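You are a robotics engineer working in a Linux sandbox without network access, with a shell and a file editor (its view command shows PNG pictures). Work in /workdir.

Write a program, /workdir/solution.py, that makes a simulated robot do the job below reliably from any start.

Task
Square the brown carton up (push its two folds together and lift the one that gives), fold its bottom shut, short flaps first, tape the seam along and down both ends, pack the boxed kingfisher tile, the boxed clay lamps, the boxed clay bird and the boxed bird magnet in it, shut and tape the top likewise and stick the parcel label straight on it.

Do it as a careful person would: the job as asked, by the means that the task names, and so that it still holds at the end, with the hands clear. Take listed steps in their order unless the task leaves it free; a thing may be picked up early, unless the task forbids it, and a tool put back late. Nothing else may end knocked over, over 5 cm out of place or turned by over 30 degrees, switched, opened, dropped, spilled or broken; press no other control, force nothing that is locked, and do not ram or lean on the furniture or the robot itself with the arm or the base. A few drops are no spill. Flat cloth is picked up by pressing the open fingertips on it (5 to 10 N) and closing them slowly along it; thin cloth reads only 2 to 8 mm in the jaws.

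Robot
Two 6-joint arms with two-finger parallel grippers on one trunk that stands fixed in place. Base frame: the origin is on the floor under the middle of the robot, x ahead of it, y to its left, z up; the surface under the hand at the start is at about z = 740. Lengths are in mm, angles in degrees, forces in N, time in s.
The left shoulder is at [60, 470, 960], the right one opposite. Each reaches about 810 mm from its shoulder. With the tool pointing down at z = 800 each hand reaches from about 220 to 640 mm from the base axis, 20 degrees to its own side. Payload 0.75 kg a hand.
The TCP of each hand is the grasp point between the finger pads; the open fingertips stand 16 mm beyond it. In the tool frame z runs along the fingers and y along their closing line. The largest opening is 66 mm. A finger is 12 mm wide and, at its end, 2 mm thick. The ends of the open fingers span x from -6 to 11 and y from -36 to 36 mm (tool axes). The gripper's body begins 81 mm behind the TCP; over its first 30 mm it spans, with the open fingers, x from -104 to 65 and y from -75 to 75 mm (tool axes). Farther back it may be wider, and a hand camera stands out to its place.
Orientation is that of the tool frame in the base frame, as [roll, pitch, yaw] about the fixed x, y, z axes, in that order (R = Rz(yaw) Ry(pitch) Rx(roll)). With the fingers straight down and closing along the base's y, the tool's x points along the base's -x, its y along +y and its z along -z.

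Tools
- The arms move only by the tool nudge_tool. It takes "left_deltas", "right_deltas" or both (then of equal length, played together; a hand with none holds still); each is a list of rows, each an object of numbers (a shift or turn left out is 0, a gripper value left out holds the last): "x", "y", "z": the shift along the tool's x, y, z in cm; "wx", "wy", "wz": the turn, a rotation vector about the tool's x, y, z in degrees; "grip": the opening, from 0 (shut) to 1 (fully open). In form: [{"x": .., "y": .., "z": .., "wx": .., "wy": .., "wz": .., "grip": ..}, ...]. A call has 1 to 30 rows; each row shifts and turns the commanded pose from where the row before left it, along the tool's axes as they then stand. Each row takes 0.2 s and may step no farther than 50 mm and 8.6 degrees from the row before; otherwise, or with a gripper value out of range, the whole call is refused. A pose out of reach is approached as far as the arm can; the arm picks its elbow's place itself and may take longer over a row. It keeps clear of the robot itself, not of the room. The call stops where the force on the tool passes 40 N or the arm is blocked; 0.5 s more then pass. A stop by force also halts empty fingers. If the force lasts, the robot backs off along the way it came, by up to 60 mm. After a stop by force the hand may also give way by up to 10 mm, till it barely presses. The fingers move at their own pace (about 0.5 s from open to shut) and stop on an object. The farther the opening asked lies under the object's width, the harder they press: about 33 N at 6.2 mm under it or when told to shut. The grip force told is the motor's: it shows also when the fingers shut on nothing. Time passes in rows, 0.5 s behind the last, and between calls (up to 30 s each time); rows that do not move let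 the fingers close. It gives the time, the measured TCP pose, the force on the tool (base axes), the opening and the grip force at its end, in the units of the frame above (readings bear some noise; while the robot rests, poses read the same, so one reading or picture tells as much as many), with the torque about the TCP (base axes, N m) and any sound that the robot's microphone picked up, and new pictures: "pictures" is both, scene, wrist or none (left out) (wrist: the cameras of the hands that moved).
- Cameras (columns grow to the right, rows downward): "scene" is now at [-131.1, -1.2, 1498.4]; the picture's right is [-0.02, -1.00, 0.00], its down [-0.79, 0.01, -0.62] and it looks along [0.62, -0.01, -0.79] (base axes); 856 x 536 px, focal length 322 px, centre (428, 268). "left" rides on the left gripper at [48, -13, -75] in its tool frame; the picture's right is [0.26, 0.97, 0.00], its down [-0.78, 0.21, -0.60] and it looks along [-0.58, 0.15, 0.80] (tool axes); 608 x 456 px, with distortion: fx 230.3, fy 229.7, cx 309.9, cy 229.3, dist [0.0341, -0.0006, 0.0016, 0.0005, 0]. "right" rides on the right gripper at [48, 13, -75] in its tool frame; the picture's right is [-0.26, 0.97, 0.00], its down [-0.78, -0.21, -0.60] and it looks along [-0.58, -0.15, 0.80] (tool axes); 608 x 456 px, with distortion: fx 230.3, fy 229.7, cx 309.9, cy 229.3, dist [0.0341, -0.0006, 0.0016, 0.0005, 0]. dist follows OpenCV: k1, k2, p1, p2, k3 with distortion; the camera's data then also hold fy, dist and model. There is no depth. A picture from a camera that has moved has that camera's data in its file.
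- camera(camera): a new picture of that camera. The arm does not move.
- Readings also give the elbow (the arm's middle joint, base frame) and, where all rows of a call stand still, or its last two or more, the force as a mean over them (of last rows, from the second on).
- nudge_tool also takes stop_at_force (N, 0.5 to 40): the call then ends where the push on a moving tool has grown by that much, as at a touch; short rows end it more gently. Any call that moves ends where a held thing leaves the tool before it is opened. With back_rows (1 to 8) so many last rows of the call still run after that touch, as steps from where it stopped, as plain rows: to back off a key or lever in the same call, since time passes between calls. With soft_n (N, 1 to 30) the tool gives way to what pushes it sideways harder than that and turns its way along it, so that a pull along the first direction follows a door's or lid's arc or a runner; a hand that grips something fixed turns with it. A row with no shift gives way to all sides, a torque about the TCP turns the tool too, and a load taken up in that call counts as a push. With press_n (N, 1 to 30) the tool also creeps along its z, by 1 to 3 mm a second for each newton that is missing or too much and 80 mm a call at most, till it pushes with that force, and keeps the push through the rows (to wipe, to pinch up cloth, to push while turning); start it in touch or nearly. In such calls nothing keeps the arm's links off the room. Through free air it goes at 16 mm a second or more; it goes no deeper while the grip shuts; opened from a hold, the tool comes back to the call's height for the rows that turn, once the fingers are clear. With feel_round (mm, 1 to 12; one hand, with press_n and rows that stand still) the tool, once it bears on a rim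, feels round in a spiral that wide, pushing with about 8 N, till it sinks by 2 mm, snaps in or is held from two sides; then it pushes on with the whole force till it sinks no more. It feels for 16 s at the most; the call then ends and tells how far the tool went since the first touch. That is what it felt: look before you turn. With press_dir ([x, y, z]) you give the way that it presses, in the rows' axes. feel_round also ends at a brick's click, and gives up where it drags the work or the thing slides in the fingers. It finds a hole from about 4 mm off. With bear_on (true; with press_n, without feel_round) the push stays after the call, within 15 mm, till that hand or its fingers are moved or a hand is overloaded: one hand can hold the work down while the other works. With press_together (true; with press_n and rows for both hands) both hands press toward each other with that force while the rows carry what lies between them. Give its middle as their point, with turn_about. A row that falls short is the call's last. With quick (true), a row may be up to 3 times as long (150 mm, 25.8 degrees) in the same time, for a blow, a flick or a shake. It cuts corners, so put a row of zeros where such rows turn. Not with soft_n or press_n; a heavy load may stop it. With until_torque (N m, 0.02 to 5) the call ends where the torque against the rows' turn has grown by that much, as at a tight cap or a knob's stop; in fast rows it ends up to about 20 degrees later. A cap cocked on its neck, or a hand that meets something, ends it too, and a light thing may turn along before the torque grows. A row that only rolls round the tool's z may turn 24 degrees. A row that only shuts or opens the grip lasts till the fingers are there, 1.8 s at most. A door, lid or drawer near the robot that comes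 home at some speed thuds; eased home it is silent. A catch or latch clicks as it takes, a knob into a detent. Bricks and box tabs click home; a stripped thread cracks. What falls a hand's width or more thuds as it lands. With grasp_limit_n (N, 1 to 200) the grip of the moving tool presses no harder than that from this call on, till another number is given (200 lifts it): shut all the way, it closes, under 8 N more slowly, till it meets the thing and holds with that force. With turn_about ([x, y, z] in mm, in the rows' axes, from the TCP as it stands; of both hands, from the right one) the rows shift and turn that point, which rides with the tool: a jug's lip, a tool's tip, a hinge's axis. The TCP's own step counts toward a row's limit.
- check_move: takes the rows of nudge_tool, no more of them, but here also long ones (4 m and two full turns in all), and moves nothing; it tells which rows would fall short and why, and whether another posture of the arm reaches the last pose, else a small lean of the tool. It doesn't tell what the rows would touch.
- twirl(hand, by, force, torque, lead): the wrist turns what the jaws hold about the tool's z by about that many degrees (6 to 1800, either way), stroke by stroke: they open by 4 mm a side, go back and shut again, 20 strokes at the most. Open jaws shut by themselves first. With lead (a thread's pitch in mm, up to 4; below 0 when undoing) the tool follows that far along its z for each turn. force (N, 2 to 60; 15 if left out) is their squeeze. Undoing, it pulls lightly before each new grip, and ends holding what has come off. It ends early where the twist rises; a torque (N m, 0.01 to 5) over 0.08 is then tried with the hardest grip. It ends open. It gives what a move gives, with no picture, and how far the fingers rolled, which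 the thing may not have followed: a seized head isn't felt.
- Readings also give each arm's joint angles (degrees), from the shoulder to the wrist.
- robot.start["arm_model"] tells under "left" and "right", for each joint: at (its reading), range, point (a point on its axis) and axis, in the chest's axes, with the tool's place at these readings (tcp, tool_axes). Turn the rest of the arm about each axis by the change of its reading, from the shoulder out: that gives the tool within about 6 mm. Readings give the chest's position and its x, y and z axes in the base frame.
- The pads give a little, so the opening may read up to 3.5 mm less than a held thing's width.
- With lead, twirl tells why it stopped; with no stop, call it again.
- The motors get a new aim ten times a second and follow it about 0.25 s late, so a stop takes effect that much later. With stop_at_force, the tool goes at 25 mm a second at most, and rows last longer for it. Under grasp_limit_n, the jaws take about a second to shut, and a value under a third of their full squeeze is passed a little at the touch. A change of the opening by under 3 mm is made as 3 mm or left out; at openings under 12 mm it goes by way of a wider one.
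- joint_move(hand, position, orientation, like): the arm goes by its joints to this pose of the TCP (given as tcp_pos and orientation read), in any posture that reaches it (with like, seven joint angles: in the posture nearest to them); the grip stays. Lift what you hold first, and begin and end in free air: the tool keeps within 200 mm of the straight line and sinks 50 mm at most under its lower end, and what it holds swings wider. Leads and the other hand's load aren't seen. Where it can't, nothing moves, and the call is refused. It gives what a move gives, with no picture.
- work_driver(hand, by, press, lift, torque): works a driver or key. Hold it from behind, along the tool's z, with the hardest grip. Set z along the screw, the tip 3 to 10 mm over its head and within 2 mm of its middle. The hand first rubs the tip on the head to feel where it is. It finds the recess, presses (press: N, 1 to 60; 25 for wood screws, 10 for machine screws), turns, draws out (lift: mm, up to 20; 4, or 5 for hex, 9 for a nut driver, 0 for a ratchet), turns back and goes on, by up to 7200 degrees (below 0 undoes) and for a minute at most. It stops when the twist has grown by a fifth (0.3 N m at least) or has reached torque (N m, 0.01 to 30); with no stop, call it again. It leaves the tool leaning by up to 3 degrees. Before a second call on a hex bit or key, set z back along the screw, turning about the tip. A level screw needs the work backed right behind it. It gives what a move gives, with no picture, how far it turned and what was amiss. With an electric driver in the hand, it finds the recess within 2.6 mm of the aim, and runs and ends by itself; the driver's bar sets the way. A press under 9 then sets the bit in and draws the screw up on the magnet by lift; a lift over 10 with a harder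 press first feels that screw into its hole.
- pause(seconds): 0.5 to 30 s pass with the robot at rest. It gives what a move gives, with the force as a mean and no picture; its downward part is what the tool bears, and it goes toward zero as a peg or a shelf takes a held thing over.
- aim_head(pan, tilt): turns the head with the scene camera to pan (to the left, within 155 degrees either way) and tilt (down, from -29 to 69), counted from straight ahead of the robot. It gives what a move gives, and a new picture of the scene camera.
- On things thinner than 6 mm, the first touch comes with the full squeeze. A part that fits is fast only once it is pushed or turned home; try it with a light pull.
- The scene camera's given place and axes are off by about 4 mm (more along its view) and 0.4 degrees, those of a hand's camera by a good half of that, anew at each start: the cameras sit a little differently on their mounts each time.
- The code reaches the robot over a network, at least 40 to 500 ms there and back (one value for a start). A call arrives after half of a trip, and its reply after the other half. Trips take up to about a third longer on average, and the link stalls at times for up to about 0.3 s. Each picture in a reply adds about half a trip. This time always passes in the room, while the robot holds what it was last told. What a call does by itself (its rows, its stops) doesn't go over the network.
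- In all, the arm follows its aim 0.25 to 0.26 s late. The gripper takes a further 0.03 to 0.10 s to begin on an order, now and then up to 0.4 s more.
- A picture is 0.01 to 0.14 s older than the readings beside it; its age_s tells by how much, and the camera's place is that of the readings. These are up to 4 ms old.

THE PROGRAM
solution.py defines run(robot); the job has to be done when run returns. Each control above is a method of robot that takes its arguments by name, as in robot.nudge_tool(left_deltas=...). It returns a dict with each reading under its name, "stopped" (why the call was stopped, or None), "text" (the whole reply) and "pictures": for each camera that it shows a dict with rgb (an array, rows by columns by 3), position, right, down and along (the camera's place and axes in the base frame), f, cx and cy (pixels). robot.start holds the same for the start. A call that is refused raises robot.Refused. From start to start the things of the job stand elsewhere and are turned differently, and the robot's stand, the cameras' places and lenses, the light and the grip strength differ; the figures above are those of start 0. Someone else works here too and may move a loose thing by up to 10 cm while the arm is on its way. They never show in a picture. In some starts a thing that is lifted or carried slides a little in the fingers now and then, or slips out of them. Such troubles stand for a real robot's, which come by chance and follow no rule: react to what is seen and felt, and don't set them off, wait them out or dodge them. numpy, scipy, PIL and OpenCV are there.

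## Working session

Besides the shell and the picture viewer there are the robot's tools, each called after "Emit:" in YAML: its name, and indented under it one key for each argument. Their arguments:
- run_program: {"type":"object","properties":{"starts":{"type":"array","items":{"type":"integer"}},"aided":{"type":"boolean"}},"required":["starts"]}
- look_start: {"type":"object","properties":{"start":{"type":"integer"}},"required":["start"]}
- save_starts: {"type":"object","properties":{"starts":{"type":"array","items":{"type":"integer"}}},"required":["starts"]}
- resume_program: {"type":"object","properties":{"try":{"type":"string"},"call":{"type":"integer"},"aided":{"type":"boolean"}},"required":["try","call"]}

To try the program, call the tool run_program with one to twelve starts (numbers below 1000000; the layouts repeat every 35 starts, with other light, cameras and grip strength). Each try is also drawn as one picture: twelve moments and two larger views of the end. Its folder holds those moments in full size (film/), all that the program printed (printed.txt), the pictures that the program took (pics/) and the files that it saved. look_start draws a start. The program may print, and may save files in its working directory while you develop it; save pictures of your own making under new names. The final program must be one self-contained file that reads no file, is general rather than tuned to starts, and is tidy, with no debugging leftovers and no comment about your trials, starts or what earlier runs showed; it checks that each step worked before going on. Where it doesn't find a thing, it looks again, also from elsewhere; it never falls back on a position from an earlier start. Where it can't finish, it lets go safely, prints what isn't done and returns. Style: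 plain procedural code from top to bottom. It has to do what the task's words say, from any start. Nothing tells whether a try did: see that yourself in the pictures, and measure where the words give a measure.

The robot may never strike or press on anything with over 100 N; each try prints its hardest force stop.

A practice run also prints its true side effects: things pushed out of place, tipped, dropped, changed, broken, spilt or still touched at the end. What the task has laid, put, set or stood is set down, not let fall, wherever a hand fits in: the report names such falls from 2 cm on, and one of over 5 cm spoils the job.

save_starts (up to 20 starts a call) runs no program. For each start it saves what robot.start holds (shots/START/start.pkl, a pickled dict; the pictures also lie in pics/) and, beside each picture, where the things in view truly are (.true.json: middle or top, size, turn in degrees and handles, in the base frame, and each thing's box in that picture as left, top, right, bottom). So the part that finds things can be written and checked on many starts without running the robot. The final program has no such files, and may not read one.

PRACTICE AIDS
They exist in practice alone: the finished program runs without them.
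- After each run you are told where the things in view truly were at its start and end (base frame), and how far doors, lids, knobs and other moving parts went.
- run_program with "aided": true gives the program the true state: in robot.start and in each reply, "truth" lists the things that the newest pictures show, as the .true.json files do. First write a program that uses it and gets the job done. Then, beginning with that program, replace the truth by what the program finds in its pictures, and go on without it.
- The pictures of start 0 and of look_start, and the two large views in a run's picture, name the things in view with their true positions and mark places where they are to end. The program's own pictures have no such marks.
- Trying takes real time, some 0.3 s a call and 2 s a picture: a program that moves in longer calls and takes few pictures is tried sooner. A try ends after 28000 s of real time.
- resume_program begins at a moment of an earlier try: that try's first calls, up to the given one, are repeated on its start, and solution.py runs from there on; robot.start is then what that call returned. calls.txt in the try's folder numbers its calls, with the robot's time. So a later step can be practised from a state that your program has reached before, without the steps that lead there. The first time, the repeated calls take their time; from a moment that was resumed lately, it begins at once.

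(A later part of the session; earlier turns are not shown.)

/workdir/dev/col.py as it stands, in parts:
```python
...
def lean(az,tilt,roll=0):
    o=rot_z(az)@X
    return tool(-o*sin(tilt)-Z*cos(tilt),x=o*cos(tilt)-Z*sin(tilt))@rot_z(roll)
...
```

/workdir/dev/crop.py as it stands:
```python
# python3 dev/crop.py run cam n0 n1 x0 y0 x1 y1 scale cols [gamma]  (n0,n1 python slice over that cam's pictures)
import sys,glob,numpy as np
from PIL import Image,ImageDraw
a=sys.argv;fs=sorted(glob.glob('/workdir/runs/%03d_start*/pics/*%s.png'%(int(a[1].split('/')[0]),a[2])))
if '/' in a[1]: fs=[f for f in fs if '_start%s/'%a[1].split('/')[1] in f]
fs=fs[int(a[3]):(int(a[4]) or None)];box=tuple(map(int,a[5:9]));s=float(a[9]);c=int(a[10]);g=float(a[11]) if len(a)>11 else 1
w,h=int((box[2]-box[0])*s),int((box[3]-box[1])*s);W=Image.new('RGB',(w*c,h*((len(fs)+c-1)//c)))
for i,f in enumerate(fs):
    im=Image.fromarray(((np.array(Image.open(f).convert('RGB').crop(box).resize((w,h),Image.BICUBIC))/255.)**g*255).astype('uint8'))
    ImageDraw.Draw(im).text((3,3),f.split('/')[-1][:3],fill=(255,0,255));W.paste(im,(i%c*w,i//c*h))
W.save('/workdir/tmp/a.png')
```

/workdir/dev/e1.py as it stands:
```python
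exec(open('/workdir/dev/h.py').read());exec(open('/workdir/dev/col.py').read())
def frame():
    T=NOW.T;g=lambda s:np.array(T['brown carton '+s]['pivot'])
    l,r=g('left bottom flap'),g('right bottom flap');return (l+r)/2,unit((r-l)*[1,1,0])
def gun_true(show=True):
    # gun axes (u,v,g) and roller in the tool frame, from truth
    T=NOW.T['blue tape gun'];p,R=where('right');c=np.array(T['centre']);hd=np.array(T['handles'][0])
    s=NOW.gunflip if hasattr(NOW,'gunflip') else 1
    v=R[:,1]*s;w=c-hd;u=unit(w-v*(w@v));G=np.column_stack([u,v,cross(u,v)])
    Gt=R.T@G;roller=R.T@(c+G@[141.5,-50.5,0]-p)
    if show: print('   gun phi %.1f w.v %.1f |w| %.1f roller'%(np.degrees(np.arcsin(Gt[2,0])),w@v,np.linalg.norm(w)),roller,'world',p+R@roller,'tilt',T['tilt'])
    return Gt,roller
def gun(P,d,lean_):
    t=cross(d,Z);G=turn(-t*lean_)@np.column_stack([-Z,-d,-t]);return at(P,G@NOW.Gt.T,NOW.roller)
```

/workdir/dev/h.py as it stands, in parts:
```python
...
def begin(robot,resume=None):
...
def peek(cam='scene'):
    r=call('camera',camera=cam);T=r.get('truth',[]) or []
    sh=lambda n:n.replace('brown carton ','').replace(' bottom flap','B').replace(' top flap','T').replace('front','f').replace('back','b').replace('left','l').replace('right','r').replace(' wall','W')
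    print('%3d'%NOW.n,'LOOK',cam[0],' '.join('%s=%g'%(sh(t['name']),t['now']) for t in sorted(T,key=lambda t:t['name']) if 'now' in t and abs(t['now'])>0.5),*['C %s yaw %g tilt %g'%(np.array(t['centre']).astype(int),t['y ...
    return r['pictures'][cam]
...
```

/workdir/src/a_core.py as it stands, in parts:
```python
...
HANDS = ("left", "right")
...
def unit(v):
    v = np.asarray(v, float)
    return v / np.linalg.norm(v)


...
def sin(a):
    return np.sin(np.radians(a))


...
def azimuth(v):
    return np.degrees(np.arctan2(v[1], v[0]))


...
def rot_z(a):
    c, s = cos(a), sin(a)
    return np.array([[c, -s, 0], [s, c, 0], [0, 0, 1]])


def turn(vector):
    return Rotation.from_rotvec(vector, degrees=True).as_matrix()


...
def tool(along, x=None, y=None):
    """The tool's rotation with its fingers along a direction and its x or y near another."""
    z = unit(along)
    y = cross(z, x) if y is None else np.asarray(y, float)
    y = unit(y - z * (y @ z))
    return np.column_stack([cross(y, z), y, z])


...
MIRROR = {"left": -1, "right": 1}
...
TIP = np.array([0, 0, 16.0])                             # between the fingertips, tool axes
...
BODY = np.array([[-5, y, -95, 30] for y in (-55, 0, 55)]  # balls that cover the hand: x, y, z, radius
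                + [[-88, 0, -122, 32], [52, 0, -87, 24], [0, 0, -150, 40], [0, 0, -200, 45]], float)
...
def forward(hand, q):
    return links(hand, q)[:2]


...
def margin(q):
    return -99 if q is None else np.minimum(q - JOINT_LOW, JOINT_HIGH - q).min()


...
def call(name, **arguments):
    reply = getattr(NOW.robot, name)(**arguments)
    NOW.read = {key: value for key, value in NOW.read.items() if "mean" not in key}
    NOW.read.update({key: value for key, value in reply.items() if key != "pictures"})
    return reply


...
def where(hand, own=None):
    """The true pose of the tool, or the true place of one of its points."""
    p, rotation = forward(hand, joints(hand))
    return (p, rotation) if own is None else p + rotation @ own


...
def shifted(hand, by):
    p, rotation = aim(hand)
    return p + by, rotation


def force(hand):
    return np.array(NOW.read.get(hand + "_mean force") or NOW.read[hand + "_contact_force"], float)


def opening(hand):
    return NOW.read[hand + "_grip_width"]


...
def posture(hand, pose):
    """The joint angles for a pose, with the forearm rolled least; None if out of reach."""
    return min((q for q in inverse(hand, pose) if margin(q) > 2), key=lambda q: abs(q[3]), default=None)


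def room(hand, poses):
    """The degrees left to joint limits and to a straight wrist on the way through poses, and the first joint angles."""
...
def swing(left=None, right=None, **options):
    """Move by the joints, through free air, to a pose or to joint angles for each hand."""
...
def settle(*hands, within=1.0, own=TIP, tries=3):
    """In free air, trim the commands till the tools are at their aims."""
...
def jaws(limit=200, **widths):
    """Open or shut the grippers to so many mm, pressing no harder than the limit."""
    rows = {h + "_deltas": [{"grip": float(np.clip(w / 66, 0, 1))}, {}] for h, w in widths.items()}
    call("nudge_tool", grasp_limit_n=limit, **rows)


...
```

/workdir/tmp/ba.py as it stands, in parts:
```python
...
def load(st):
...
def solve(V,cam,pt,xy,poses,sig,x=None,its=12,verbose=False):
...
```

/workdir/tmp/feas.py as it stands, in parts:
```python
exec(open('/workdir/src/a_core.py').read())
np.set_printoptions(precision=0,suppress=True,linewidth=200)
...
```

Emit:
resume_program:
  try: "runs/060_start1"
  call: 258
  aided: true

```text
start 1: the program ran to its end; ended at 468 s after 33 calls; force stops 0; side effects: sh label is still touched; picture: runs/064_start1/film.png
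truly, at the start (base frame, mm): brown carton middle [426.0, 110.0, 742.0], turned -88.0 degrees; boxed kingfisher tile middle [507.0, 516.0, 765.0], turned 157.0 degrees; brown carton inside top [382.0, 109.0, 818.0], turned -88.0 degrees; boxed clay lamps middle [310.0, 370.0, 767.0], turned 96.0 degrees; boxed clay bird middle [347.0, 485.0, 770.0], turned -3.0 degrees; boxed bird magnet middle [396.0, 339.0, 763.0], turned 55.0 degrees; parcel label middle [429.0, -378.0, 827.0], turned -92.0 degrees; brown carton back bottom flap middle [343.0, -43.0, 751.0], turned to 0.0 degrees (shut 90.0, open 0.0); brown carton back wall middle [432.0, -40.0, 751.0], turned to 178.0 degrees (shut 90.0, open 0.0); brown carton front bottom flap middle [338.0, 107.0, 742.0], turned to 0.0 degrees (shut 90.0, open 0.0); brown carton left bottom flap middle [340.0, 137.0, 748.0], turned to 0.0 degrees (shut 90.0, open 0.0); brown carton left wall middle [425.0, 140.0, 748.0], turned to 2.0 degrees (shut 90.0, open 0.0); brown carton back top flap middle [521.0, -36.0, 751.0], turned to 0.0 degrees (shut 90.0, open 0.0); brown carton front top flap middle [515.0, 114.0, 742.0], turned to 0.0 degrees (shut 90.0, open 0.0); brown carton left top flap middle [510.0, 144.0, 748.0], turned to 0.0 degrees (shut 90.0, open 0.0); order ware board middle [430.0, 384.0, 746.0], turned -88.0 degrees
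truly, at the end (base frame, mm): brown carton middle [290.0, 20.0, 866.0], turned -90.0 degrees; boxed kingfisher tile middle [507.0, 516.0, 765.0], turned 157.0 degrees; brown carton inside top [366.0, 20.0, 911.0], turned -90.0 degrees; boxed clay lamps middle [310.0, 370.0, 767.0], turned 96.0 degrees; boxed clay bird middle [347.0, 486.0, 770.0], turned -3.0 degrees; boxed bird magnet middle [396.0, 339.0, 763.0], turned 55.0 degrees; parcel label middle [308.0, -372.0, 994.0], turned -92.0 degrees; brown carton right bottom flap middle [367.0, -49.0, 913.0], turned to 90.0 degrees (shut 90.0, open 0.0); brown carton right wall middle [367.0, -87.0, 866.0], turned to 89.2 degrees (shut 90.0, open 0.0); brown carton front bottom flap middle [328.0, 20.0, 917.0], turned to 90.2 degrees (shut 90.0, open 0.0); brown carton back bottom flap middle [405.0, 19.0, 917.0], turned to 90.3 degrees (shut 90.0, open 0.0); brown carton right top flap middle [366.0, -87.0, 782.0], turned to 0.0 degrees (shut 90.0, open 0.0); brown carton back wall middle [443.0, 19.0, 866.0], turned to 90.8 degrees (shut 90.0, open 0.0); brown carton left bottom flap middle [366.0, 88.0, 913.0], turned to 90.0 degrees (shut 90.0, open 0.0); brown carton front top flap middle [290.0, 20.0, 778.0], turned to 0.9 degrees (shut 90.0, open 0.0); brown carton left wall middle [367.0, 126.0, 866.0], turned to 89.2 degrees (shut 90.0, open 0.0)
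truly, parts that move: brown carton back bottom flap turns from 90 (shut) to 0 (open) degrees: 0 at the start, 0 to 90.3 on the way, 90.3 at the end; brown carton back wall turns from 90 (shut) to 0 (open) degrees: 178 at the start, 90.8 to 178 on the way, 90.8 at the end; brown carton front bottom flap turns from 90 (shut) to 0 (open) degrees: 0 at the start, 0 to 90.2 on the way, 90.2 at the end; brown carton left bottom flap turns from 90 (shut) to 0 (open) degrees: 0 at the start, 0 to 90 on the way, 90 at the end; brown carton left wall turns from 90 (shut) to 0 (open) degrees: 2 at the start, 2 to 89.2 on the way, 89.2 at the end; brown carton back top flap turns from 90 (shut) to 0 (open) degrees: 0 at the start, 0 to 0 on the way, 0 at the end; brown carton front top flap turns from 90 (shut) to 0 (open) degrees: 0 at the start, 0 to 0.9 on the way, 0.9 at the end; brown carton left top flap turns from 90 (shut) to 0 (open) degrees: 0 at the start, 0 to 0 on the way, -0 at the end
0, 0.0], 'yaw': -92.0, 'tilt': 0, 'foot_top_z': [826.0, 828.0]} in tool [ -0.2 -22.9  46.9] F [ 0.5 -0.5  2.7] g 29.9
272 LOOK l bB=90.3 bW=90.8 fB=90.2 rB=90 rW=89.2 C [290  20 866] yaw -90 tilt 90
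== CK 272 at t 453.4
273 jaws {'right': (6.4, 22.9)}
274 LOOK r bB=90.3 bW=90.8 fB=90.2 rB=90 rW=89.2 C [290  20 866] yaw -90 tilt 90
    shut {'centre': [430.0, -378.0, 830.0], 'size': [76.0, 114.0, 0.0], 'yaw': -92.0, 'tilt': 0, 'foot_top_z': [827.0, 832.0]} in tool [ -0.7 -28.1  46.6] F [-7.6 -0.4  8.8] g 6.4
275 LOOK l bB=90.3 bW=90.8 fB=90.2 rB=90 rW=89.2 C [290  20 866] yaw -90 tilt 90
277 LOOK r bB=90.3 bW=90.8 fB=90.2 rB=90 rW=89.2 C [290  20 866] yaw -90 tilt 90
    pull15 {'centre': [416.0, -376.0, 849.0], 'size': [76.0, 114.0, 0.0], 'yaw': -92.0, 'tilt': 38, 'foot_top_z': [827.0, 872.0]} in tool [ -1.2 -26.9  38.9] F [ 6.4 -1.6  6.2] g 0.0
278 LOOK l bB=90.3 bW=90.8 fB=90.2 rB=90 rW=89.2 C [290  20 866] yaw -90 tilt 90
280 LOOK r bB=90.3 bW=90.8 fB=90.2 rB=90 rW=89.2 C [290  20 866] yaw -90 tilt 90
    pull40 {'centre': [392.0, -378.0, 835.0], 'size': [76.0, 114.0, 0.0], 'yaw': -92.0, 'tilt': 7, 'foot_top_z': [823.0, 847.0]} in tool [ -0.3 -21.3  50. ] F [ 3.1  2.1 -3.2] g 0.0
281 LOOK l bB=90.3 bW=90.8 fB=90.2 rB=90 rW=89.2 C [290  20 866] yaw -90 tilt 90
283 LOOK r bB=90.3 bW=90.8 fB=90.2 lB=90 rB=90 rW=89.2 C [290  20 866] yaw -90 tilt 90
    pull70 {'centre': [363.0, -376.0, 841.0], 'size': [76.0, 114.0, 0.0], 'yaw': -92.0, 'tilt': 9, 'foot_top_z': [826.0, 856.0]} in tool [ -0.9 -19.3  52.8] F [ 0.9  3.3 -4.4] g 0.0
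284 LOOK l bB=90.3 bW=90.8 fB=90.2 lB=90 rB=90 rW=89.2 C [290  20 866] yaw -90 tilt 90
286 LOOK r bB=90.3 bW=90.8 fB=90.2 lB=90 rB=90 rW=89.2 C [290  20 866] yaw -90 tilt 90
    pull110 {'centre': [308.0, -375.0, 825.0], 'size': [76.0, 114.0, 0.0], 'yaw': -92.0, 'tilt': 49, 'foot_top_z': [784.0, 866.0]} in tool [-0.7  9.8 56.8] F [ 2.2  1.9 -3.6] g 0.0
287 LOOK l bB=90.3 bW=90.8 fB=90.2 lB=90 rB=90 rW=89.2 C [290  20 866] yaw -90 tilt 90
289 LOOK r bB=90.3 bW=90.8 fB=90.2 fT=0.9 lB=90 lW=89.2 rB=90 rW=89.2 C [290  20 866] yaw -90 tilt 90
    up {'centre': [308.0, -372.0, 994.0], 'size': [76.0, 114.0, 0.0], 'yaw': -92.0, 'tilt': 50, 'foot_top_z': [952.0, 1035.0]} in tool [-1.   9.4 57. ] F [-0.2  1.1 -3.6] g 0.0
290 LOOK l bB=90.3 bW=90.8 fB=90.2 fT=0.9 lB=90 lW=89.2 rB=90 rW=89.2 C [290  20 866] yaw -90 tilt 90
291 LOOK s bB=90.3 bW=90.8 fB=90.2 fT=0.9 lB=90 lW=89.2 rB=90 rW=89.2 C [290  20 866] yaw -90 tilt 90
== CK 291 held t 467.4
```

```bash
cd /workdir; python3 dev/crop.py 64 left 0 0 220 150 420 300 2.4 4 0.7; cp tmp/a.png tmp/b.png; python3 dev/crop.py 64 right 0 0 100 0 608 456 0.9 4 0.7
```

```text
(no output)
```

View /workdir/tmp/b.png

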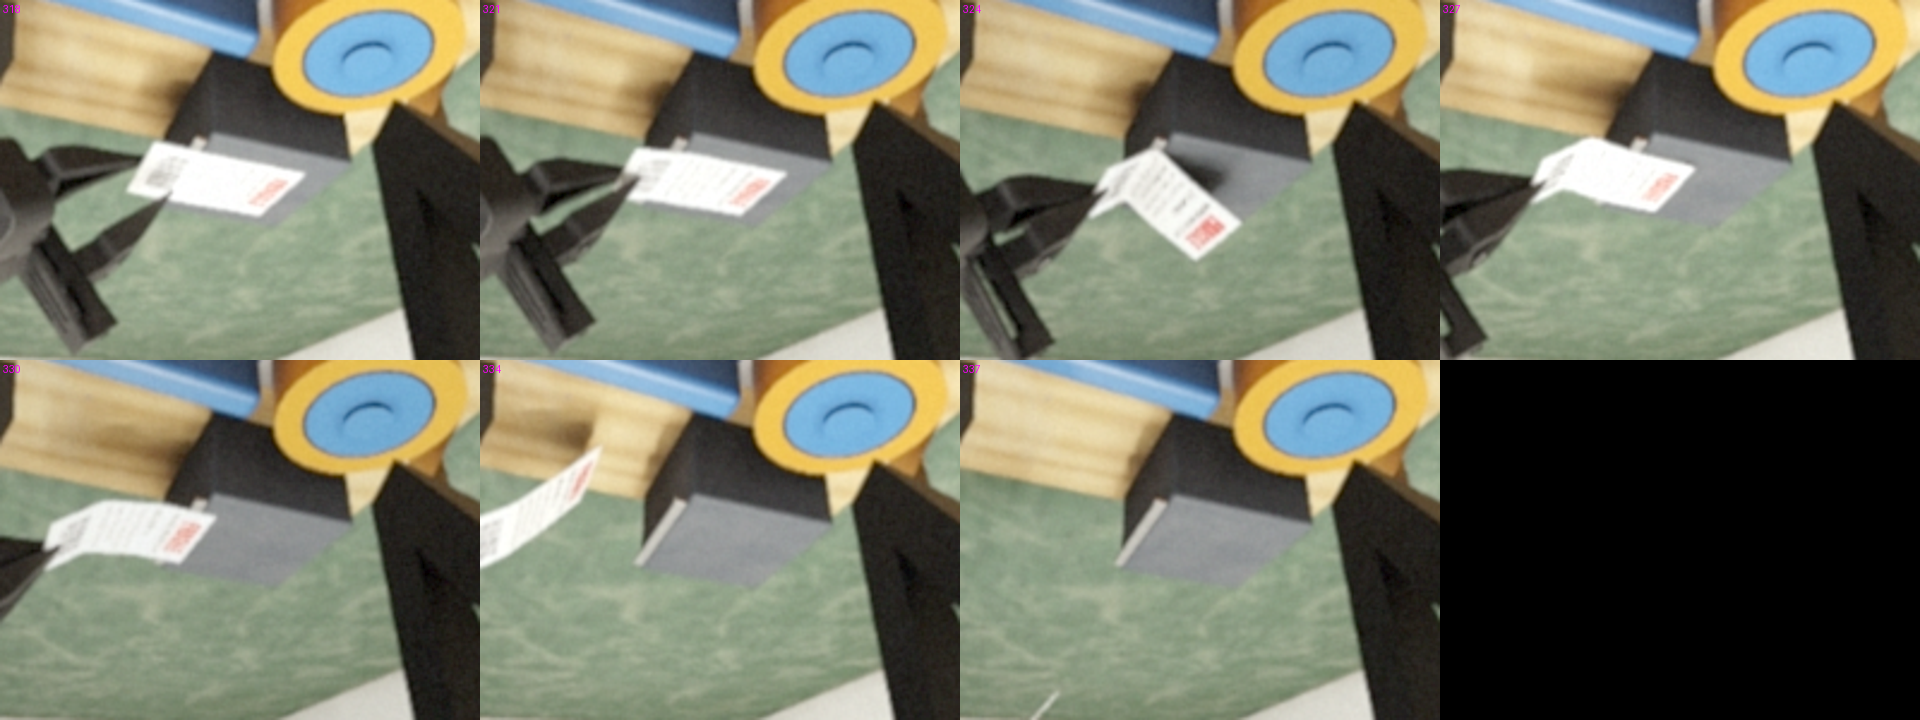

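View /workdir/tmp/a.png

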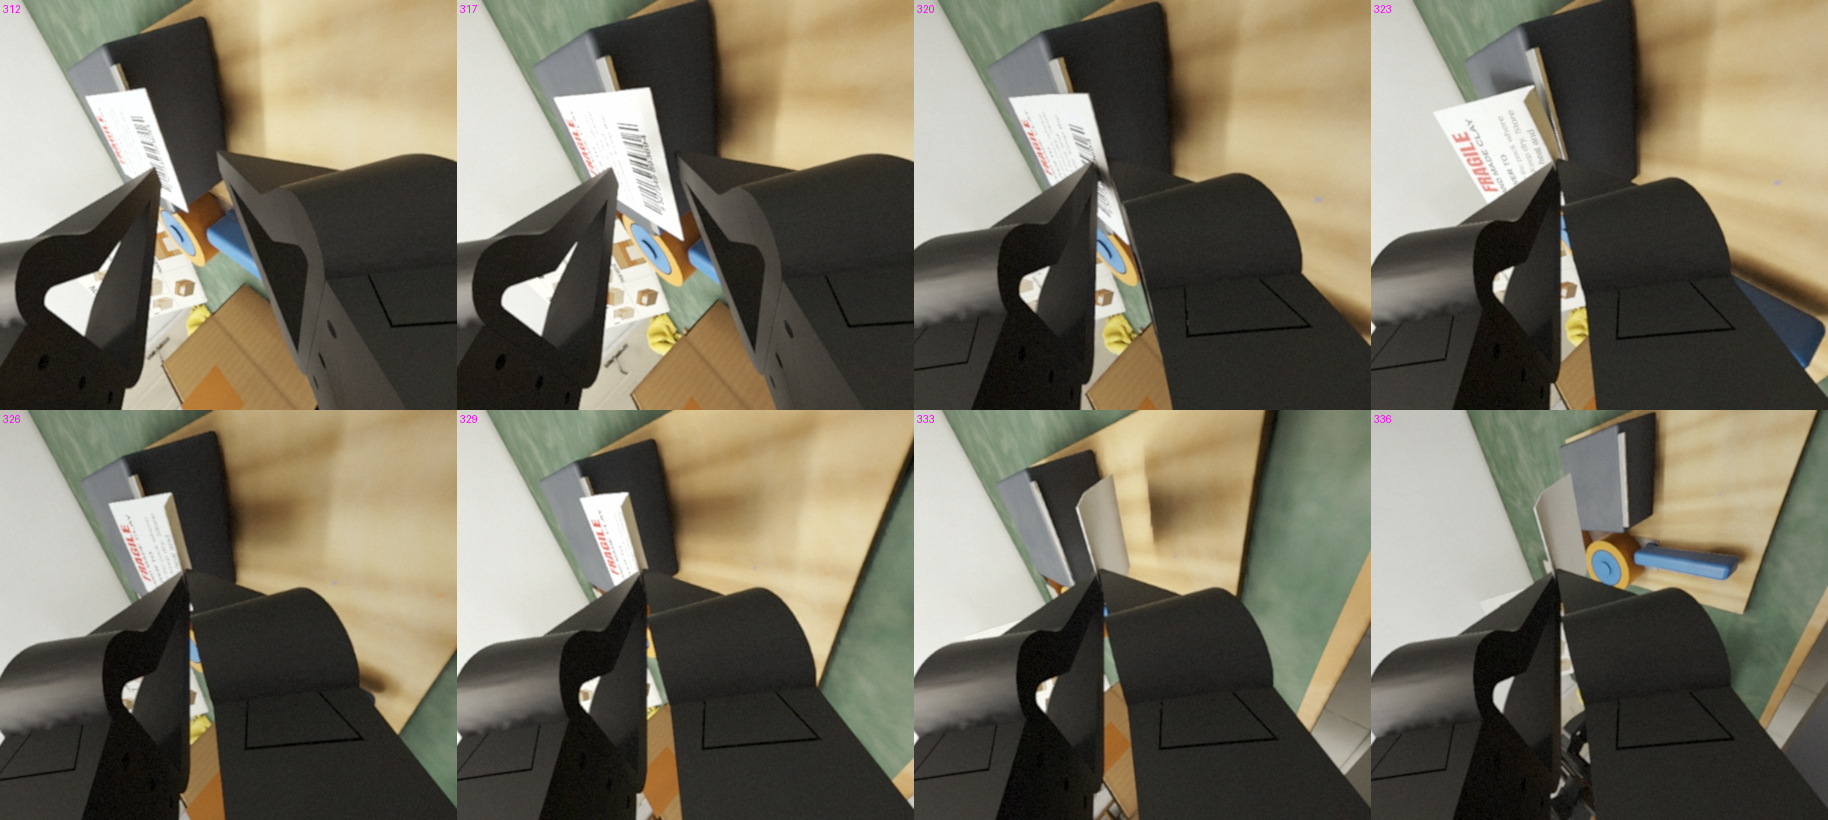

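```bash
cd /workdir; cat > solution.py <<'E'
exec(open('/workdir/dev/e2.py').read())
def lab(tag,cam='scene'):
    r=call('camera',camera=cam);t=NOW.T['parcel label'];print(NOW.n,tag,{k:v for k,v in t.items() if k not in('name','box','size')},'tip',where('right',TIP),'F',force('right'),force('left'),'g',opening('right'))
def run(robot):
    begin(robot,('064_start1',291));VERB[0]=False
    C,e=frame();T=C+Z*5.75;a=-e;M=T-X*37;pitch=30;far=M+a*57
    R=tool(a*cos(pitch)-Z*sin(pitch),y=NOW.s*Z)
    A=lambda th,z=0:at(far-a*99*cos(th)+Z*(99*sin(th)+3+z),R,TIP)
    print(room('right',[A(42,40),A(42),A(0)]))
    RL=lean(azimuth(a),30,0);ARM['left'].push_at=TIP
    L=lambda s,z:at(M+a*s+Z*z,RL,TIP)
    swing(L(110,90),A(42,40),grip={'left':66});settle('right');lab('hover','left')
    for th in(42,30,15,0):
        go(right=A(th),speed=40);lab('th%d'%th,'left')
    ck('laid')
    go(left=L(42,30));go(left=L(42,0),speed=30,push={'left':-Z*8});lab('pressed','left')
    go(left=L(-10,0),speed=30);lab('wiped','left')
    ck('wiped')
    jaws(right=8);lab('open','left')
    for d in(10,25,50):
        go(right=(A(0)[0]-a*d+Z*3,R),speed=30);lab('back%d'%d,'left')
    go(right=shifted('right',Z*60-a*60))
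    go(left=L(-50,0),speed=30);lab('wiped','right')
    go(left=L(-50,40),push={'left':0*Z});go(left=L(110,90));lab('end','left');peek()
E
```

```text
(no output)
```

Emit:
resume_program:
  try: "runs/064_start1"
  call: 291
  aided: true

```text
start 1: the program ran to its end; ended at 505 s after 31 calls; force stops 0; side effects: none; picture: runs/065_start1/film.png
truly, at the start (base frame, mm): brown carton middle [426.0, 110.0, 742.0], turned -88.0 degrees; boxed kingfisher tile middle [507.0, 516.0, 765.0], turned 157.0 degrees; brown carton inside top [382.0, 109.0, 818.0], turned -88.0 degrees; boxed clay lamps middle [310.0, 370.0, 767.0], turned 96.0 degrees; boxed clay bird middle [347.0, 485.0, 770.0], turned -3.0 degrees; boxed bird magnet middle [396.0, 339.0, 763.0], turned 55.0 degrees; parcel label middle [429.0, -378.0, 827.0], turned -92.0 degrees; brown carton back bottom flap middle [343.0, -43.0, 751.0], turned to 0.0 degrees (shut 90.0, open 0.0); brown carton back wall middle [432.0, -40.0, 751.0], turned to 178.0 degrees (shut 90.0, open 0.0); brown carton front bottom flap middle [338.0, 107.0, 742.0], turned to 0.0 degrees (shut 90.0, open 0.0); brown carton left bottom flap middle [340.0, 137.0, 748.0], turned to 0.0 degrees (shut 90.0, open 0.0); brown carton left wall middle [425.0, 140.0, 748.0], turned to 2.0 degrees (shut 90.0, open 0.0); brown carton back top flap middle [521.0, -36.0, 751.0], turned to 0.0 degrees (shut 90.0, open 0.0); brown carton front top flap middle [515.0, 114.0, 742.0], turned to 0.0 degrees (shut 90.0, open 0.0); brown carton left top flap middle [510.0, 144.0, 748.0], turned to 0.0 degrees (shut 90.0, open 0.0); order ware board middle [430.0, 384.0, 746.0], turned -88.0 degrees
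truly, at the end (base frame, mm): brown carton middle [290.0, -23.0, 866.0], turned -89.0 degrees; boxed kingfisher tile middle [507.0, 516.0, 765.0], turned 157.0 degrees; brown carton inside top [366.0, -21.0, 911.0], turned -89.0 degrees; boxed clay lamps middle [310.0, 370.0, 767.0], turned 96.0 degrees; boxed clay bird middle [347.0, 486.0, 770.0], turned -3.0 degrees; boxed bird magnet middle [396.0, 339.0, 763.0], turned 55.0 degrees; parcel label middle [325.0, -21.0, 919.0], turned 1.0 degrees; brown carton right bottom flap middle [368.0, -91.0, 913.0], turned to 89.9 degrees (shut 90.0, open 0.0); brown carton right wall middle [368.0, -129.0, 866.0], turned to 89.2 degrees (shut 90.0, open 0.0); brown carton front bottom flap middle [328.0, -22.0, 917.0], turned to 90.2 degrees (shut 90.0, open 0.0); brown carton left bottom flap middle [365.0, 46.0, 913.0], turned to 89.9 degrees (shut 90.0, open 0.0); brown carton back bottom flap middle [405.0, -23.0, 917.0], turned to 90.2 degrees (shut 90.0, open 0.0); brown carton left wall middle [365.0, 85.0, 866.0], turned to 89.2 degrees (shut 90.0, open 0.0); brown carton back wall middle [443.0, -22.0, 866.0], turned to 90.8 degrees (shut 90.0, open 0.0); brown carton right top flap middle [368.0, -129.0, 782.0], turned to 0.0 degrees (shut 90.0, open 0.0); brown carton left top flap middle [365.0, 85.0, 782.0], turned to -0.0 degrees (shut 90.0, open 0.0)
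truly, parts that move: brown carton back bottom flap turns from 90 (shut) to 0 (open) degrees: 0 at the start, 0 to 90.3 on the way, 90.2 at the end; brown carton back wall turns from 90 (shut) to 0 (open) degrees: 178 at the start, 90.8 to 178 on the way, 90.8 at the end; brown carton front bottom flap turns from 90 (shut) to 0 (open) degrees: 0 at the start, 0 to 90.2 on the way, 90.2 at the end; brown carton left bottom flap turns from 90 (shut) to 0 (open) degrees: 0 at the start, 0 to 90 on the way, 89.9 at the end; brown carton left wall turns from 90 (shut) to 0 (open) degrees: 2 at the start, 2 to 89.2 on the way, 89.2 at the end; brown carton back top flap turns from 90 (shut) to 0 (open) degrees: 0 at the start, 0 to 0 on the way, 0 at the end; brown carton front top flap turns from 90 (shut) to 0 (open) degrees: 0 at the start, -1.5 to 0.9 on the way, 0.2 at the end; brown carton left top flap turns from 90 (shut) to 0 (open) degrees: 0 at the start, 0 to 0 on the way, -0 at the end
(np.float64(37.204098243972446), array([  46.8,   10.4,  100.8, -111.9,  -39.5,    2.5]))
294 hover {'centre': [324.0, 36.0, 998.0], 'yaw': 0.0, 'tilt': 43, 'foot_top_z': [961.0, 1034.0]} tip [ 329.    3. 1028.] F [ 1.2 -0.3  1.3] [ 4.  -3.8  2.2] g 0.0
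296 th42 {'centre': [323.0, 37.0, 956.0], 'yaw': 0.0, 'tilt': 43, 'foot_top_z': [919.0, 993.0]} tip [327.8   3.6 985.5] F [1.  0.8 0.6] [ 4.4 -3.6  1.5] g 0.0
298 th30 {'centre': [325.0, 31.0, 948.0], 'yaw': 0.0, 'tilt': 33, 'foot_top_z': [919.0, 978.0]} tip [329.   -8.6 971. ] F [-0.4  0.6  1.4] [ 2.9 -3.7  0.4] g 0.0
300 th15 {'centre': [325.0, 25.0, 937.0], 'yaw': 0.0, 'tilt': 18, 'foot_top_z': [919.0, 955.0]} tip [329.3 -18.6 948.4] F [-0.1  1.9  0.3] [ 3.4 -2.   1.6] g 0.0
302 th0 {'centre': [326.0, 24.0, 928.0], 'yaw': 0.0, 'tilt': 0, 'foot_top_z': [919.0, 937.0]} tip [330.3 -20.5 930.5] F [ 0.3 -2.   7.4] [ 3.3 -2.9  0.9] g 0.0
== CK 302 laid t 481.2
305 pressed {'centre': [326.0, 24.0, 928.0], 'yaw': 0.0, 'tilt': 0, 'foot_top_z': [919.0, 937.0]} tip [330.6 -20.8 930.2] F [ 0.6 -0.2  8.4] [-2.   4.3 13.2] g 0.0
307 wiped {'centre': [328.0, 23.0, 928.0], 'yaw': 0.0, 'tilt': 0, 'foot_top_z': [919.0, 937.0]} tip [332.9 -22.1 930. ] F [-0.5 -4.3  9.7] [-0.6  9.6 13.4] g 0.0
== CK 307 wiped t 488.5
308 jaws {'right': (7.9, 0.1)}
309 open {'centre': [327.0, 21.0, 923.0], 'yaw': 0.0, 'tilt': 0, 'foot_top_z': [919.0, 927.0]} tip [331.2 -23.3 923.2] F [ 0.3 -2.   2.3] [-2.4  9.3 13.6] g 7.9
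311 back10 {'centre': [326.0, 20.0, 921.0], 'yaw': 0.0, 'tilt': 0, 'foot_top_z': [919.0, 924.0]} tip [328.6 -31.3 923.1] F [ 2.6  3.3 -3.5] [-1.9  8.7 13.2] g 8.1
313 back25 {'centre': [326.0, 20.0, 919.0], 'yaw': 0.0, 'tilt': 0, 'foot_top_z': [919.0, 920.0]} tip [328.1 -47.6 923.3] F [ 2.6  3.6 -2. ] [-2.3  7.6 13.3] g 8.1
315 back50 {'centre': [326.0, 19.0, 919.0], 'yaw': 0.0, 'tilt': 0, 'foot_top_z': [919.0, 920.0]} tip [329.  -72.6 923.6] F [ 2.8  2.2 -2.9] [-2.3  8.4 13.3] g 8.1
318 wiped {'centre': [325.0, -21.0, 919.0], 'yaw': 1.0, 'tilt': 0, 'foot_top_z': [919.0, 920.0]} tip [ 329.6 -133.5  985.6] F [ 3.5  0.9 -0.7] [-4.  10.  11.9] g 8.1
321 end {'centre': [325.0, -21.0, 919.0], 'yaw': 1.0, 'tilt': 0, 'foot_top_z': [919.0, 920.0]} tip [ 329.6 -133.6  985.7] F [ 2.7  1.8 -1.5] [ 1.7 -2.8  0. ] g 8.1
322 LOOK s bB=90.2 bW=90.8 fB=90.2 lB=89.9 lW=89.2 rB=89.9 rW=89.2 C [290 -23 866] yaw -89 tilt 90
```

```bash
cd /workdir; cat runs/065_start1/printed.txt | cut -c1-260; python3 dev/crop.py 65 left 0 0 130 60 490 330 1.25 4 0.8
```

```text
(np.float64(37.204098243972446), array([  46.8,   10.4,  100.8, -111.9,  -39.5,    2.5]))
294 hover {'centre': [324.0, 36.0, 998.0], 'yaw': 0.0, 'tilt': 43, 'foot_top_z': [961.0, 1034.0]} tip [ 329.    3. 1028.] F [ 1.2 -0.3  1.3] [ 4.  -3.8  2.2] g 0.0
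296 th42 {'centre': [323.0, 37.0, 956.0], 'yaw': 0.0, 'tilt': 43, 'foot_top_z': [919.0, 993.0]} tip [327.8   3.6 985.5] F [1.  0.8 0.6] [ 4.4 -3.6  1.5] g 0.0
298 th30 {'centre': [325.0, 31.0, 948.0], 'yaw': 0.0, 'tilt': 33, 'foot_top_z': [919.0, 978.0]} tip [329.   -8.6 971. ] F [-0.4  0.6  1.4] [ 2.9 -3.7  0.4] g 0.0
300 th15 {'centre': [325.0, 25.0, 937.0], 'yaw': 0.0, 'tilt': 18, 'foot_top_z': [919.0, 955.0]} tip [329.3 -18.6 948.4] F [-0.1  1.9  0.3] [ 3.4 -2.   1.6] g 0.0
302 th0 {'centre': [326.0, 24.0, 928.0], 'yaw': 0.0, 'tilt': 0, 'foot_top_z': [919.0, 937.0]} tip [330.3 -20.5 930.5] F [ 0.3 -2.   7.4] [ 3.3 -2.9  0.9] g 0.0
== CK 302 laid t 481.2
305 pressed {'centre': [326.0, 24.0, 928.0], 'yaw': 0.0, 'tilt': 0, 'foot_top_z': [919.0, 937.0]} tip [330.6 -20.8 930.2] F [ 0.6 -0.2  8.4] [-2.   4.3 13.2] g 0.0
307 wiped {'centre': [328.0, 23.0, 928.0], 'yaw': 0.0, 'tilt': 0, 'foot_top_z': [919.0, 937.0]} tip [332.9 -22.1 930. ] F [-0.5 -4.3  9.7] [-0.6  9.6 13.4] g 0.0
== CK 307 wiped t 488.5
308 jaws {'right': (7.9, 0.1)}
309 open {'centre': [327.0, 21.0, 923.0], 'yaw': 0.0, 'tilt': 0, 'foot_top_z': [919.0, 927.0]} tip [331.2 -23.3 923.2] F [ 0.3 -2.   2.3] [-2.4  9.3 13.6] g 7.9
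311 back10 {'centre': [326.0, 20.0, 921.0], 'yaw': 0.0, 'tilt': 0, 'foot_top_z': [919.0, 924.0]} tip [328.6 -31.3 923.1] F [ 2.6  3.3 -3.5] [-1.9  8.7 13.2] g 8.1
313 back25 {'centre': [326.0, 20.0, 919.0], 'yaw': 0.0, 'tilt': 0, 'foot_top_z': [919.0, 920.0]} tip [328.1 -47.6 923.3] F [ 2.6  3.6 -2. ] [-2.3  7.6 13.3] g 8.1
315 back50 {'centre': [326.0, 19.0, 919.0], 'yaw': 0.0, 'tilt': 0, 'foot_top_z': [919.0, 920.0]} tip [329.  -72.6 923.6] F [ 2.8  2.2 -2.9] [-2.3  8.4 13.3] g 8.1
318 wiped {'centre': [325.0, -21.0, 919.0], 'yaw': 1.0, 'tilt': 0, 'foot_top_z': [919.0, 920.0]} tip [ 329.6 -133.5  985.6] F [ 3.5  0.9 -0.7] [-4.  10.  11.9] g 8.1
321 end {'centre': [325.0, -21.0, 919.0], 'yaw': 1.0, 'tilt': 0, 'foot_top_z': [919.0, 920.0]} tip [ 329.6 -133.6  985.7] F [ 2.7  1.8 -1.5] [ 1.7 -2.8  0. ] g 8.1
322 LOOK s bB=90.2 bW=90.8 fB=90.2 lB=89.9 lW=89.2 rB=89.9 rW=89.2 C [290 -23 866] yaw -89 tilt 90
```

View /workdir/tmp/a.png

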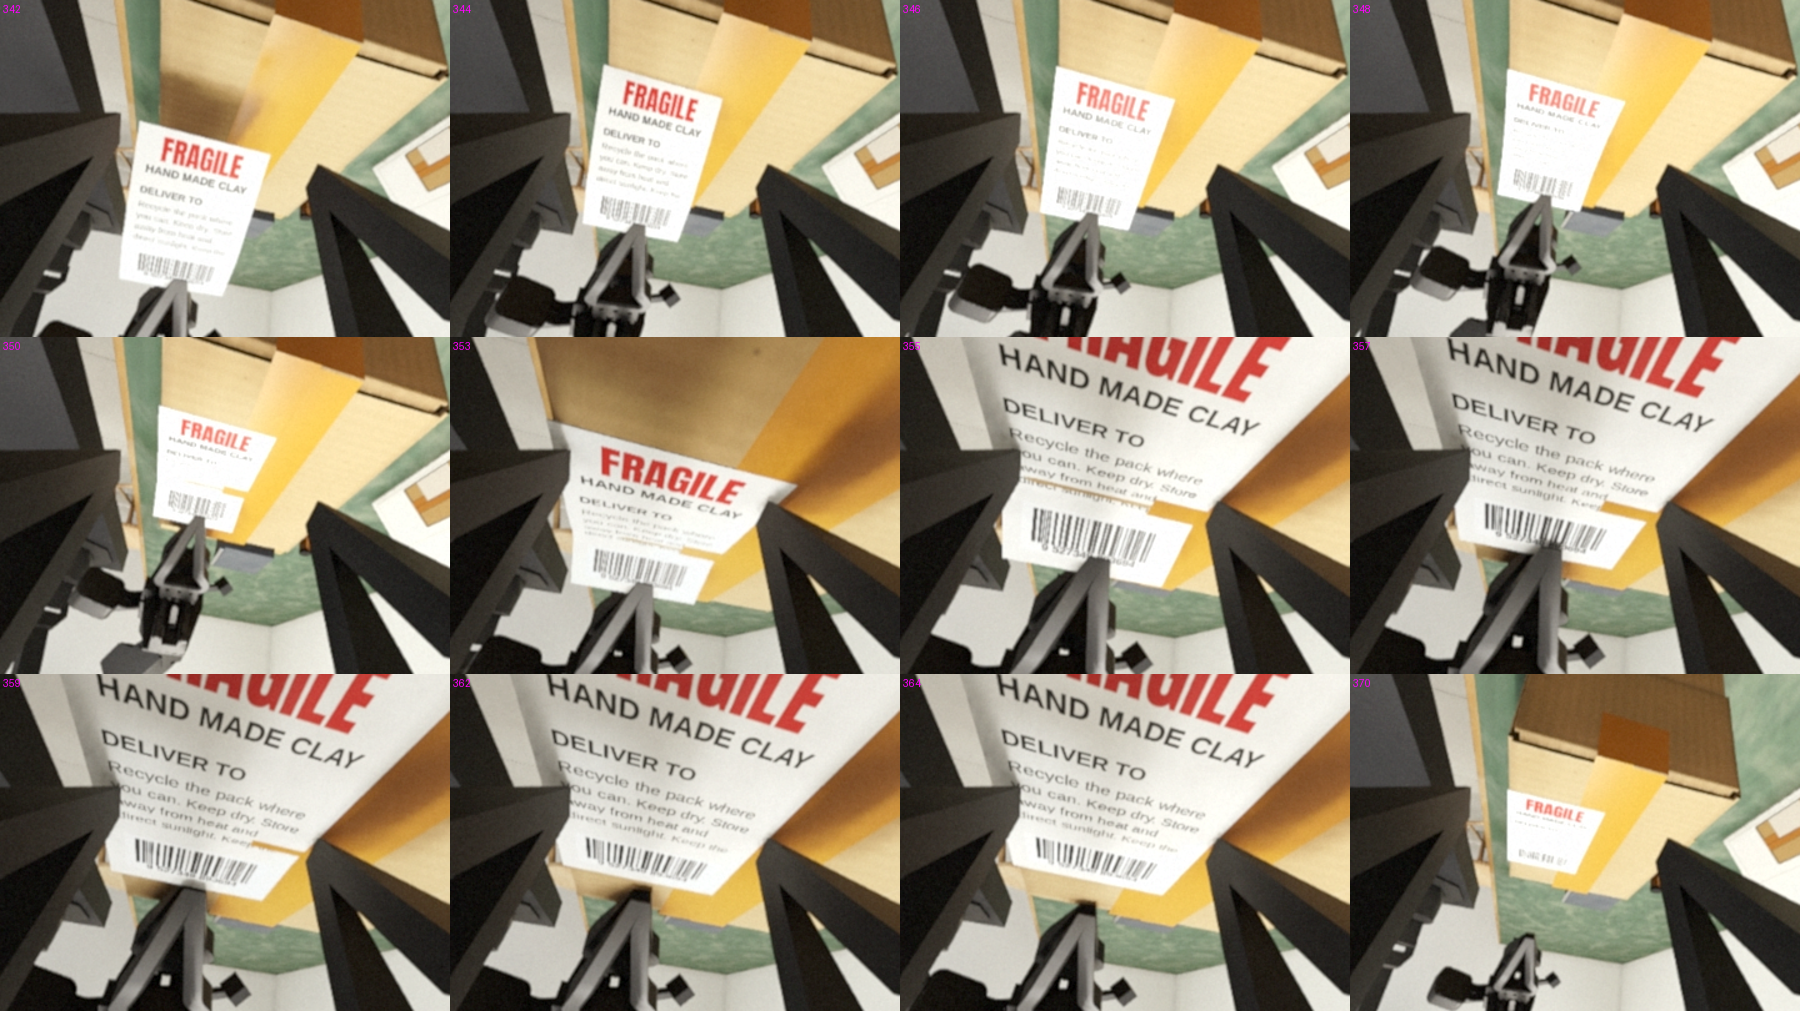

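```bash
cd /workdir
cat > tmp/design.py <<'E'
exec(open('/workdir/src/a_core.py').read())
np.set_printoptions(precision=1,suppress=True,linewidth=200)
import pickle
print('f',sorted({pickle.load(open(f'/workdir/shots/{s}/start.pkl','rb'))['pictures']['scene']['f'] for s in range(35)}))
rng=np.random.default_rng(1)
P=np.array([[x,y,745] for x in np.arange(300,720,60) for y in np.arange(-560,600,70)],float)
def cam(h,q,m):
    s=MIRROR[h];p,R=forward(h,q);Cm=tool(unit([-.58,-.15*s,.8]),y=unit([-.78,-.21*s,-.6]))
    return p+R@(np.array([48,13*s,-75])+m[3:]),R@Cm@turn(m[:3])
def px(c,P,f): v=(P-c[0])@c[1];return f*v[:,:2]/v[:,2:],v[:,2]
N=30+3*len(P)
def info(h,q):
    o=6+12*HANDS.index(h);c=cam(h,q,np.zeros(6));u,z=px(c,P,230)
    d=P-c[0];d/=np.linalg.norm(d,axis=1)[:,None]
    ok=(z>80)&(abs(u[:,0])<290)&(u[:,1]>-220)&(u[:,1]<60)&(d[:,2]<-.55)
    I=np.where(ok)[0];J=np.zeros((len(I),2,N))
    for k in range(12):
        x=np.zeros(12);x[k]=1e-3;J[:,:,o+k]=(px(cam(h,q+x[6:],x[:6]),P[I],230)[0]-u[I])/1e-3
    for k in range(3): J[np.arange(len(I)),:,30+3*I+k]=(px(c,P[I]+np.eye(3)[k]*1e-3,230)[0]-u[I])/1e-3
    J=J.reshape(-1,N);return J.T@J/.7**2,len(I)
H0=np.diag(np.r_[[.4]*3,[4]*3,([.25]*3+[2.5]*3+[2]*6)*2,[1e3]*(N-30)]**-2.)
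def work(h):
    s=MIRROR[h];W=[]
    for p in([380,-s*110,800],[400,-s*250,760],[450,-s*400,780],[380,0,900]):
        for R in(tool(-Z,x=-X),tool([0,s*.5,-1],x=-X),tool([0,s*.5,-1],x=-Y),tool([1,0,-.7],x=-Z)):
            q=posture(h,(np.array(p,float),R))
            if q is not None:
                J=np.zeros((3,N));t=lambda q:(lambda a:a[0]+a[1]@TIP)(forward(h,q))
                for k in range(6): J[:,6+12*HANDS.index(h)+6+k]=(t(q+np.eye(6)[k]*1e-3)-t(q))/1e-3
                W.append(J)
    return W
W=np.vstack(work('left')+work('right'))
def cost(H): C=np.linalg.solve(H,W.T);return np.sqrt((W*C.T).sum(1).reshape(-1,3).mean(0))
cands=[]
while len(cands)<260:
    tgt=np.array([rng.uniform(400,560),rng.uniform(-50,420),740]);p=np.array([rng.uniform(270,500),rng.uniform(130,520),rng.uniform(930,1060)])
    z=unit(unit(tgt-p)+rng.normal(size=3)*.3);R=tool(z,x=-X-Z*.5)@rot_z(rng.uniform(-150,150))
    q=posture('left',(p,R))
    if q is None or margin(q)<12 or q[4]<25 or abs(q[3])>80 or z[2]>-.55: continue
    q=q.round();p,R=forward('left',q);b=p+BODY[:,:3]@R.T
    if b[:,1].min()<110 or b[:,0].max()>560 or b[:,2].min()<930: continue
    a,n=info('left',q)
    if n>=22: cands.append((q,(a+info('right',q)[0]).astype('float32')))
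S=list(range(8))
for it in range(2):
    for i in range(8):
        H=H0+sum(cands[j][1].astype(float) for k,j in enumerate(S) if k!=i)
        S[i]=min((j for j in range(len(cands)) if j not in S or j==S[i]),key=lambda j:np.linalg.norm(cost(H+cands[j][1])))
    print(it,cost(H0+sum(cands[j][1].astype(float) for j in S)).round(2).tolist(),flush=True)
print('random',cost(H0+sum(cands[j][1].astype(float) for j in range(8))).round(2).tolist())
for j in sorted(S,key=lambda j:cands[j][0][5]): q=cands[j][0];print(q.astype(int).tolist(),forward('left',q)[0],forward('left',q)[1][:,2])
E
time python3 tmp/design.py
```

```text
f [319.1, 322.5, 325.1, 326.5, 333.7, 339.7, 343.8, 351.8, 355.2, 360.8, 365.0, 365.7, 375.5, 380.1, 383.8, 386.4, 389.6, 394.2, 395.3, 400.5, 401.2, 403.7, 408.8, 412.1, 418.9, 419.0, 420.3, 422.8, 426.7, 428.2, 433.9, 434.9, 435.3, 437.3, 441.0]
0 [0.15, 0.15, 0.26]
1 [0.14, 0.14, 0.24]
random [0.31, 0.29, 0.56]
[75, -17, 137, -61, 70, -32] [ 281.4  278.  1001.4] [ 0.8  0.1 -0.6]
[39, 19, 80, -12, 77, 2] [446.7 208.9 982.3] [ 0.2  0.1 -1. ]
[-8, 29, 81, 28, 109, 23] [430.1 432.5 956.5] [-0.5 -0.5 -0.7]
[51, -13, 111, -9, 47, 37] [ 331.   171.6 1062.1] [ 0.5 -0.4 -0.8]
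[5, -24, 156, 77, 42, 59] [293.2 318.9 935.9] [ 0.4 -0.7 -0.6]
[-48, -35, 155, 51, 56, 63] [276.8 518.5 943.8] [ 0.6 -0.3 -0.7]
[33, 36, 60, -2, 89, 108] [487.7 200.5 937.5] [-0.1  0.1 -1. ]
[42, 3, 96, 9, 47, 154] [ 404.   129.5 1045.8] [ 0.3 -0.5 -0.8]
real	0m10.395s
user	0m19.437s
sys	0m0.374s
```

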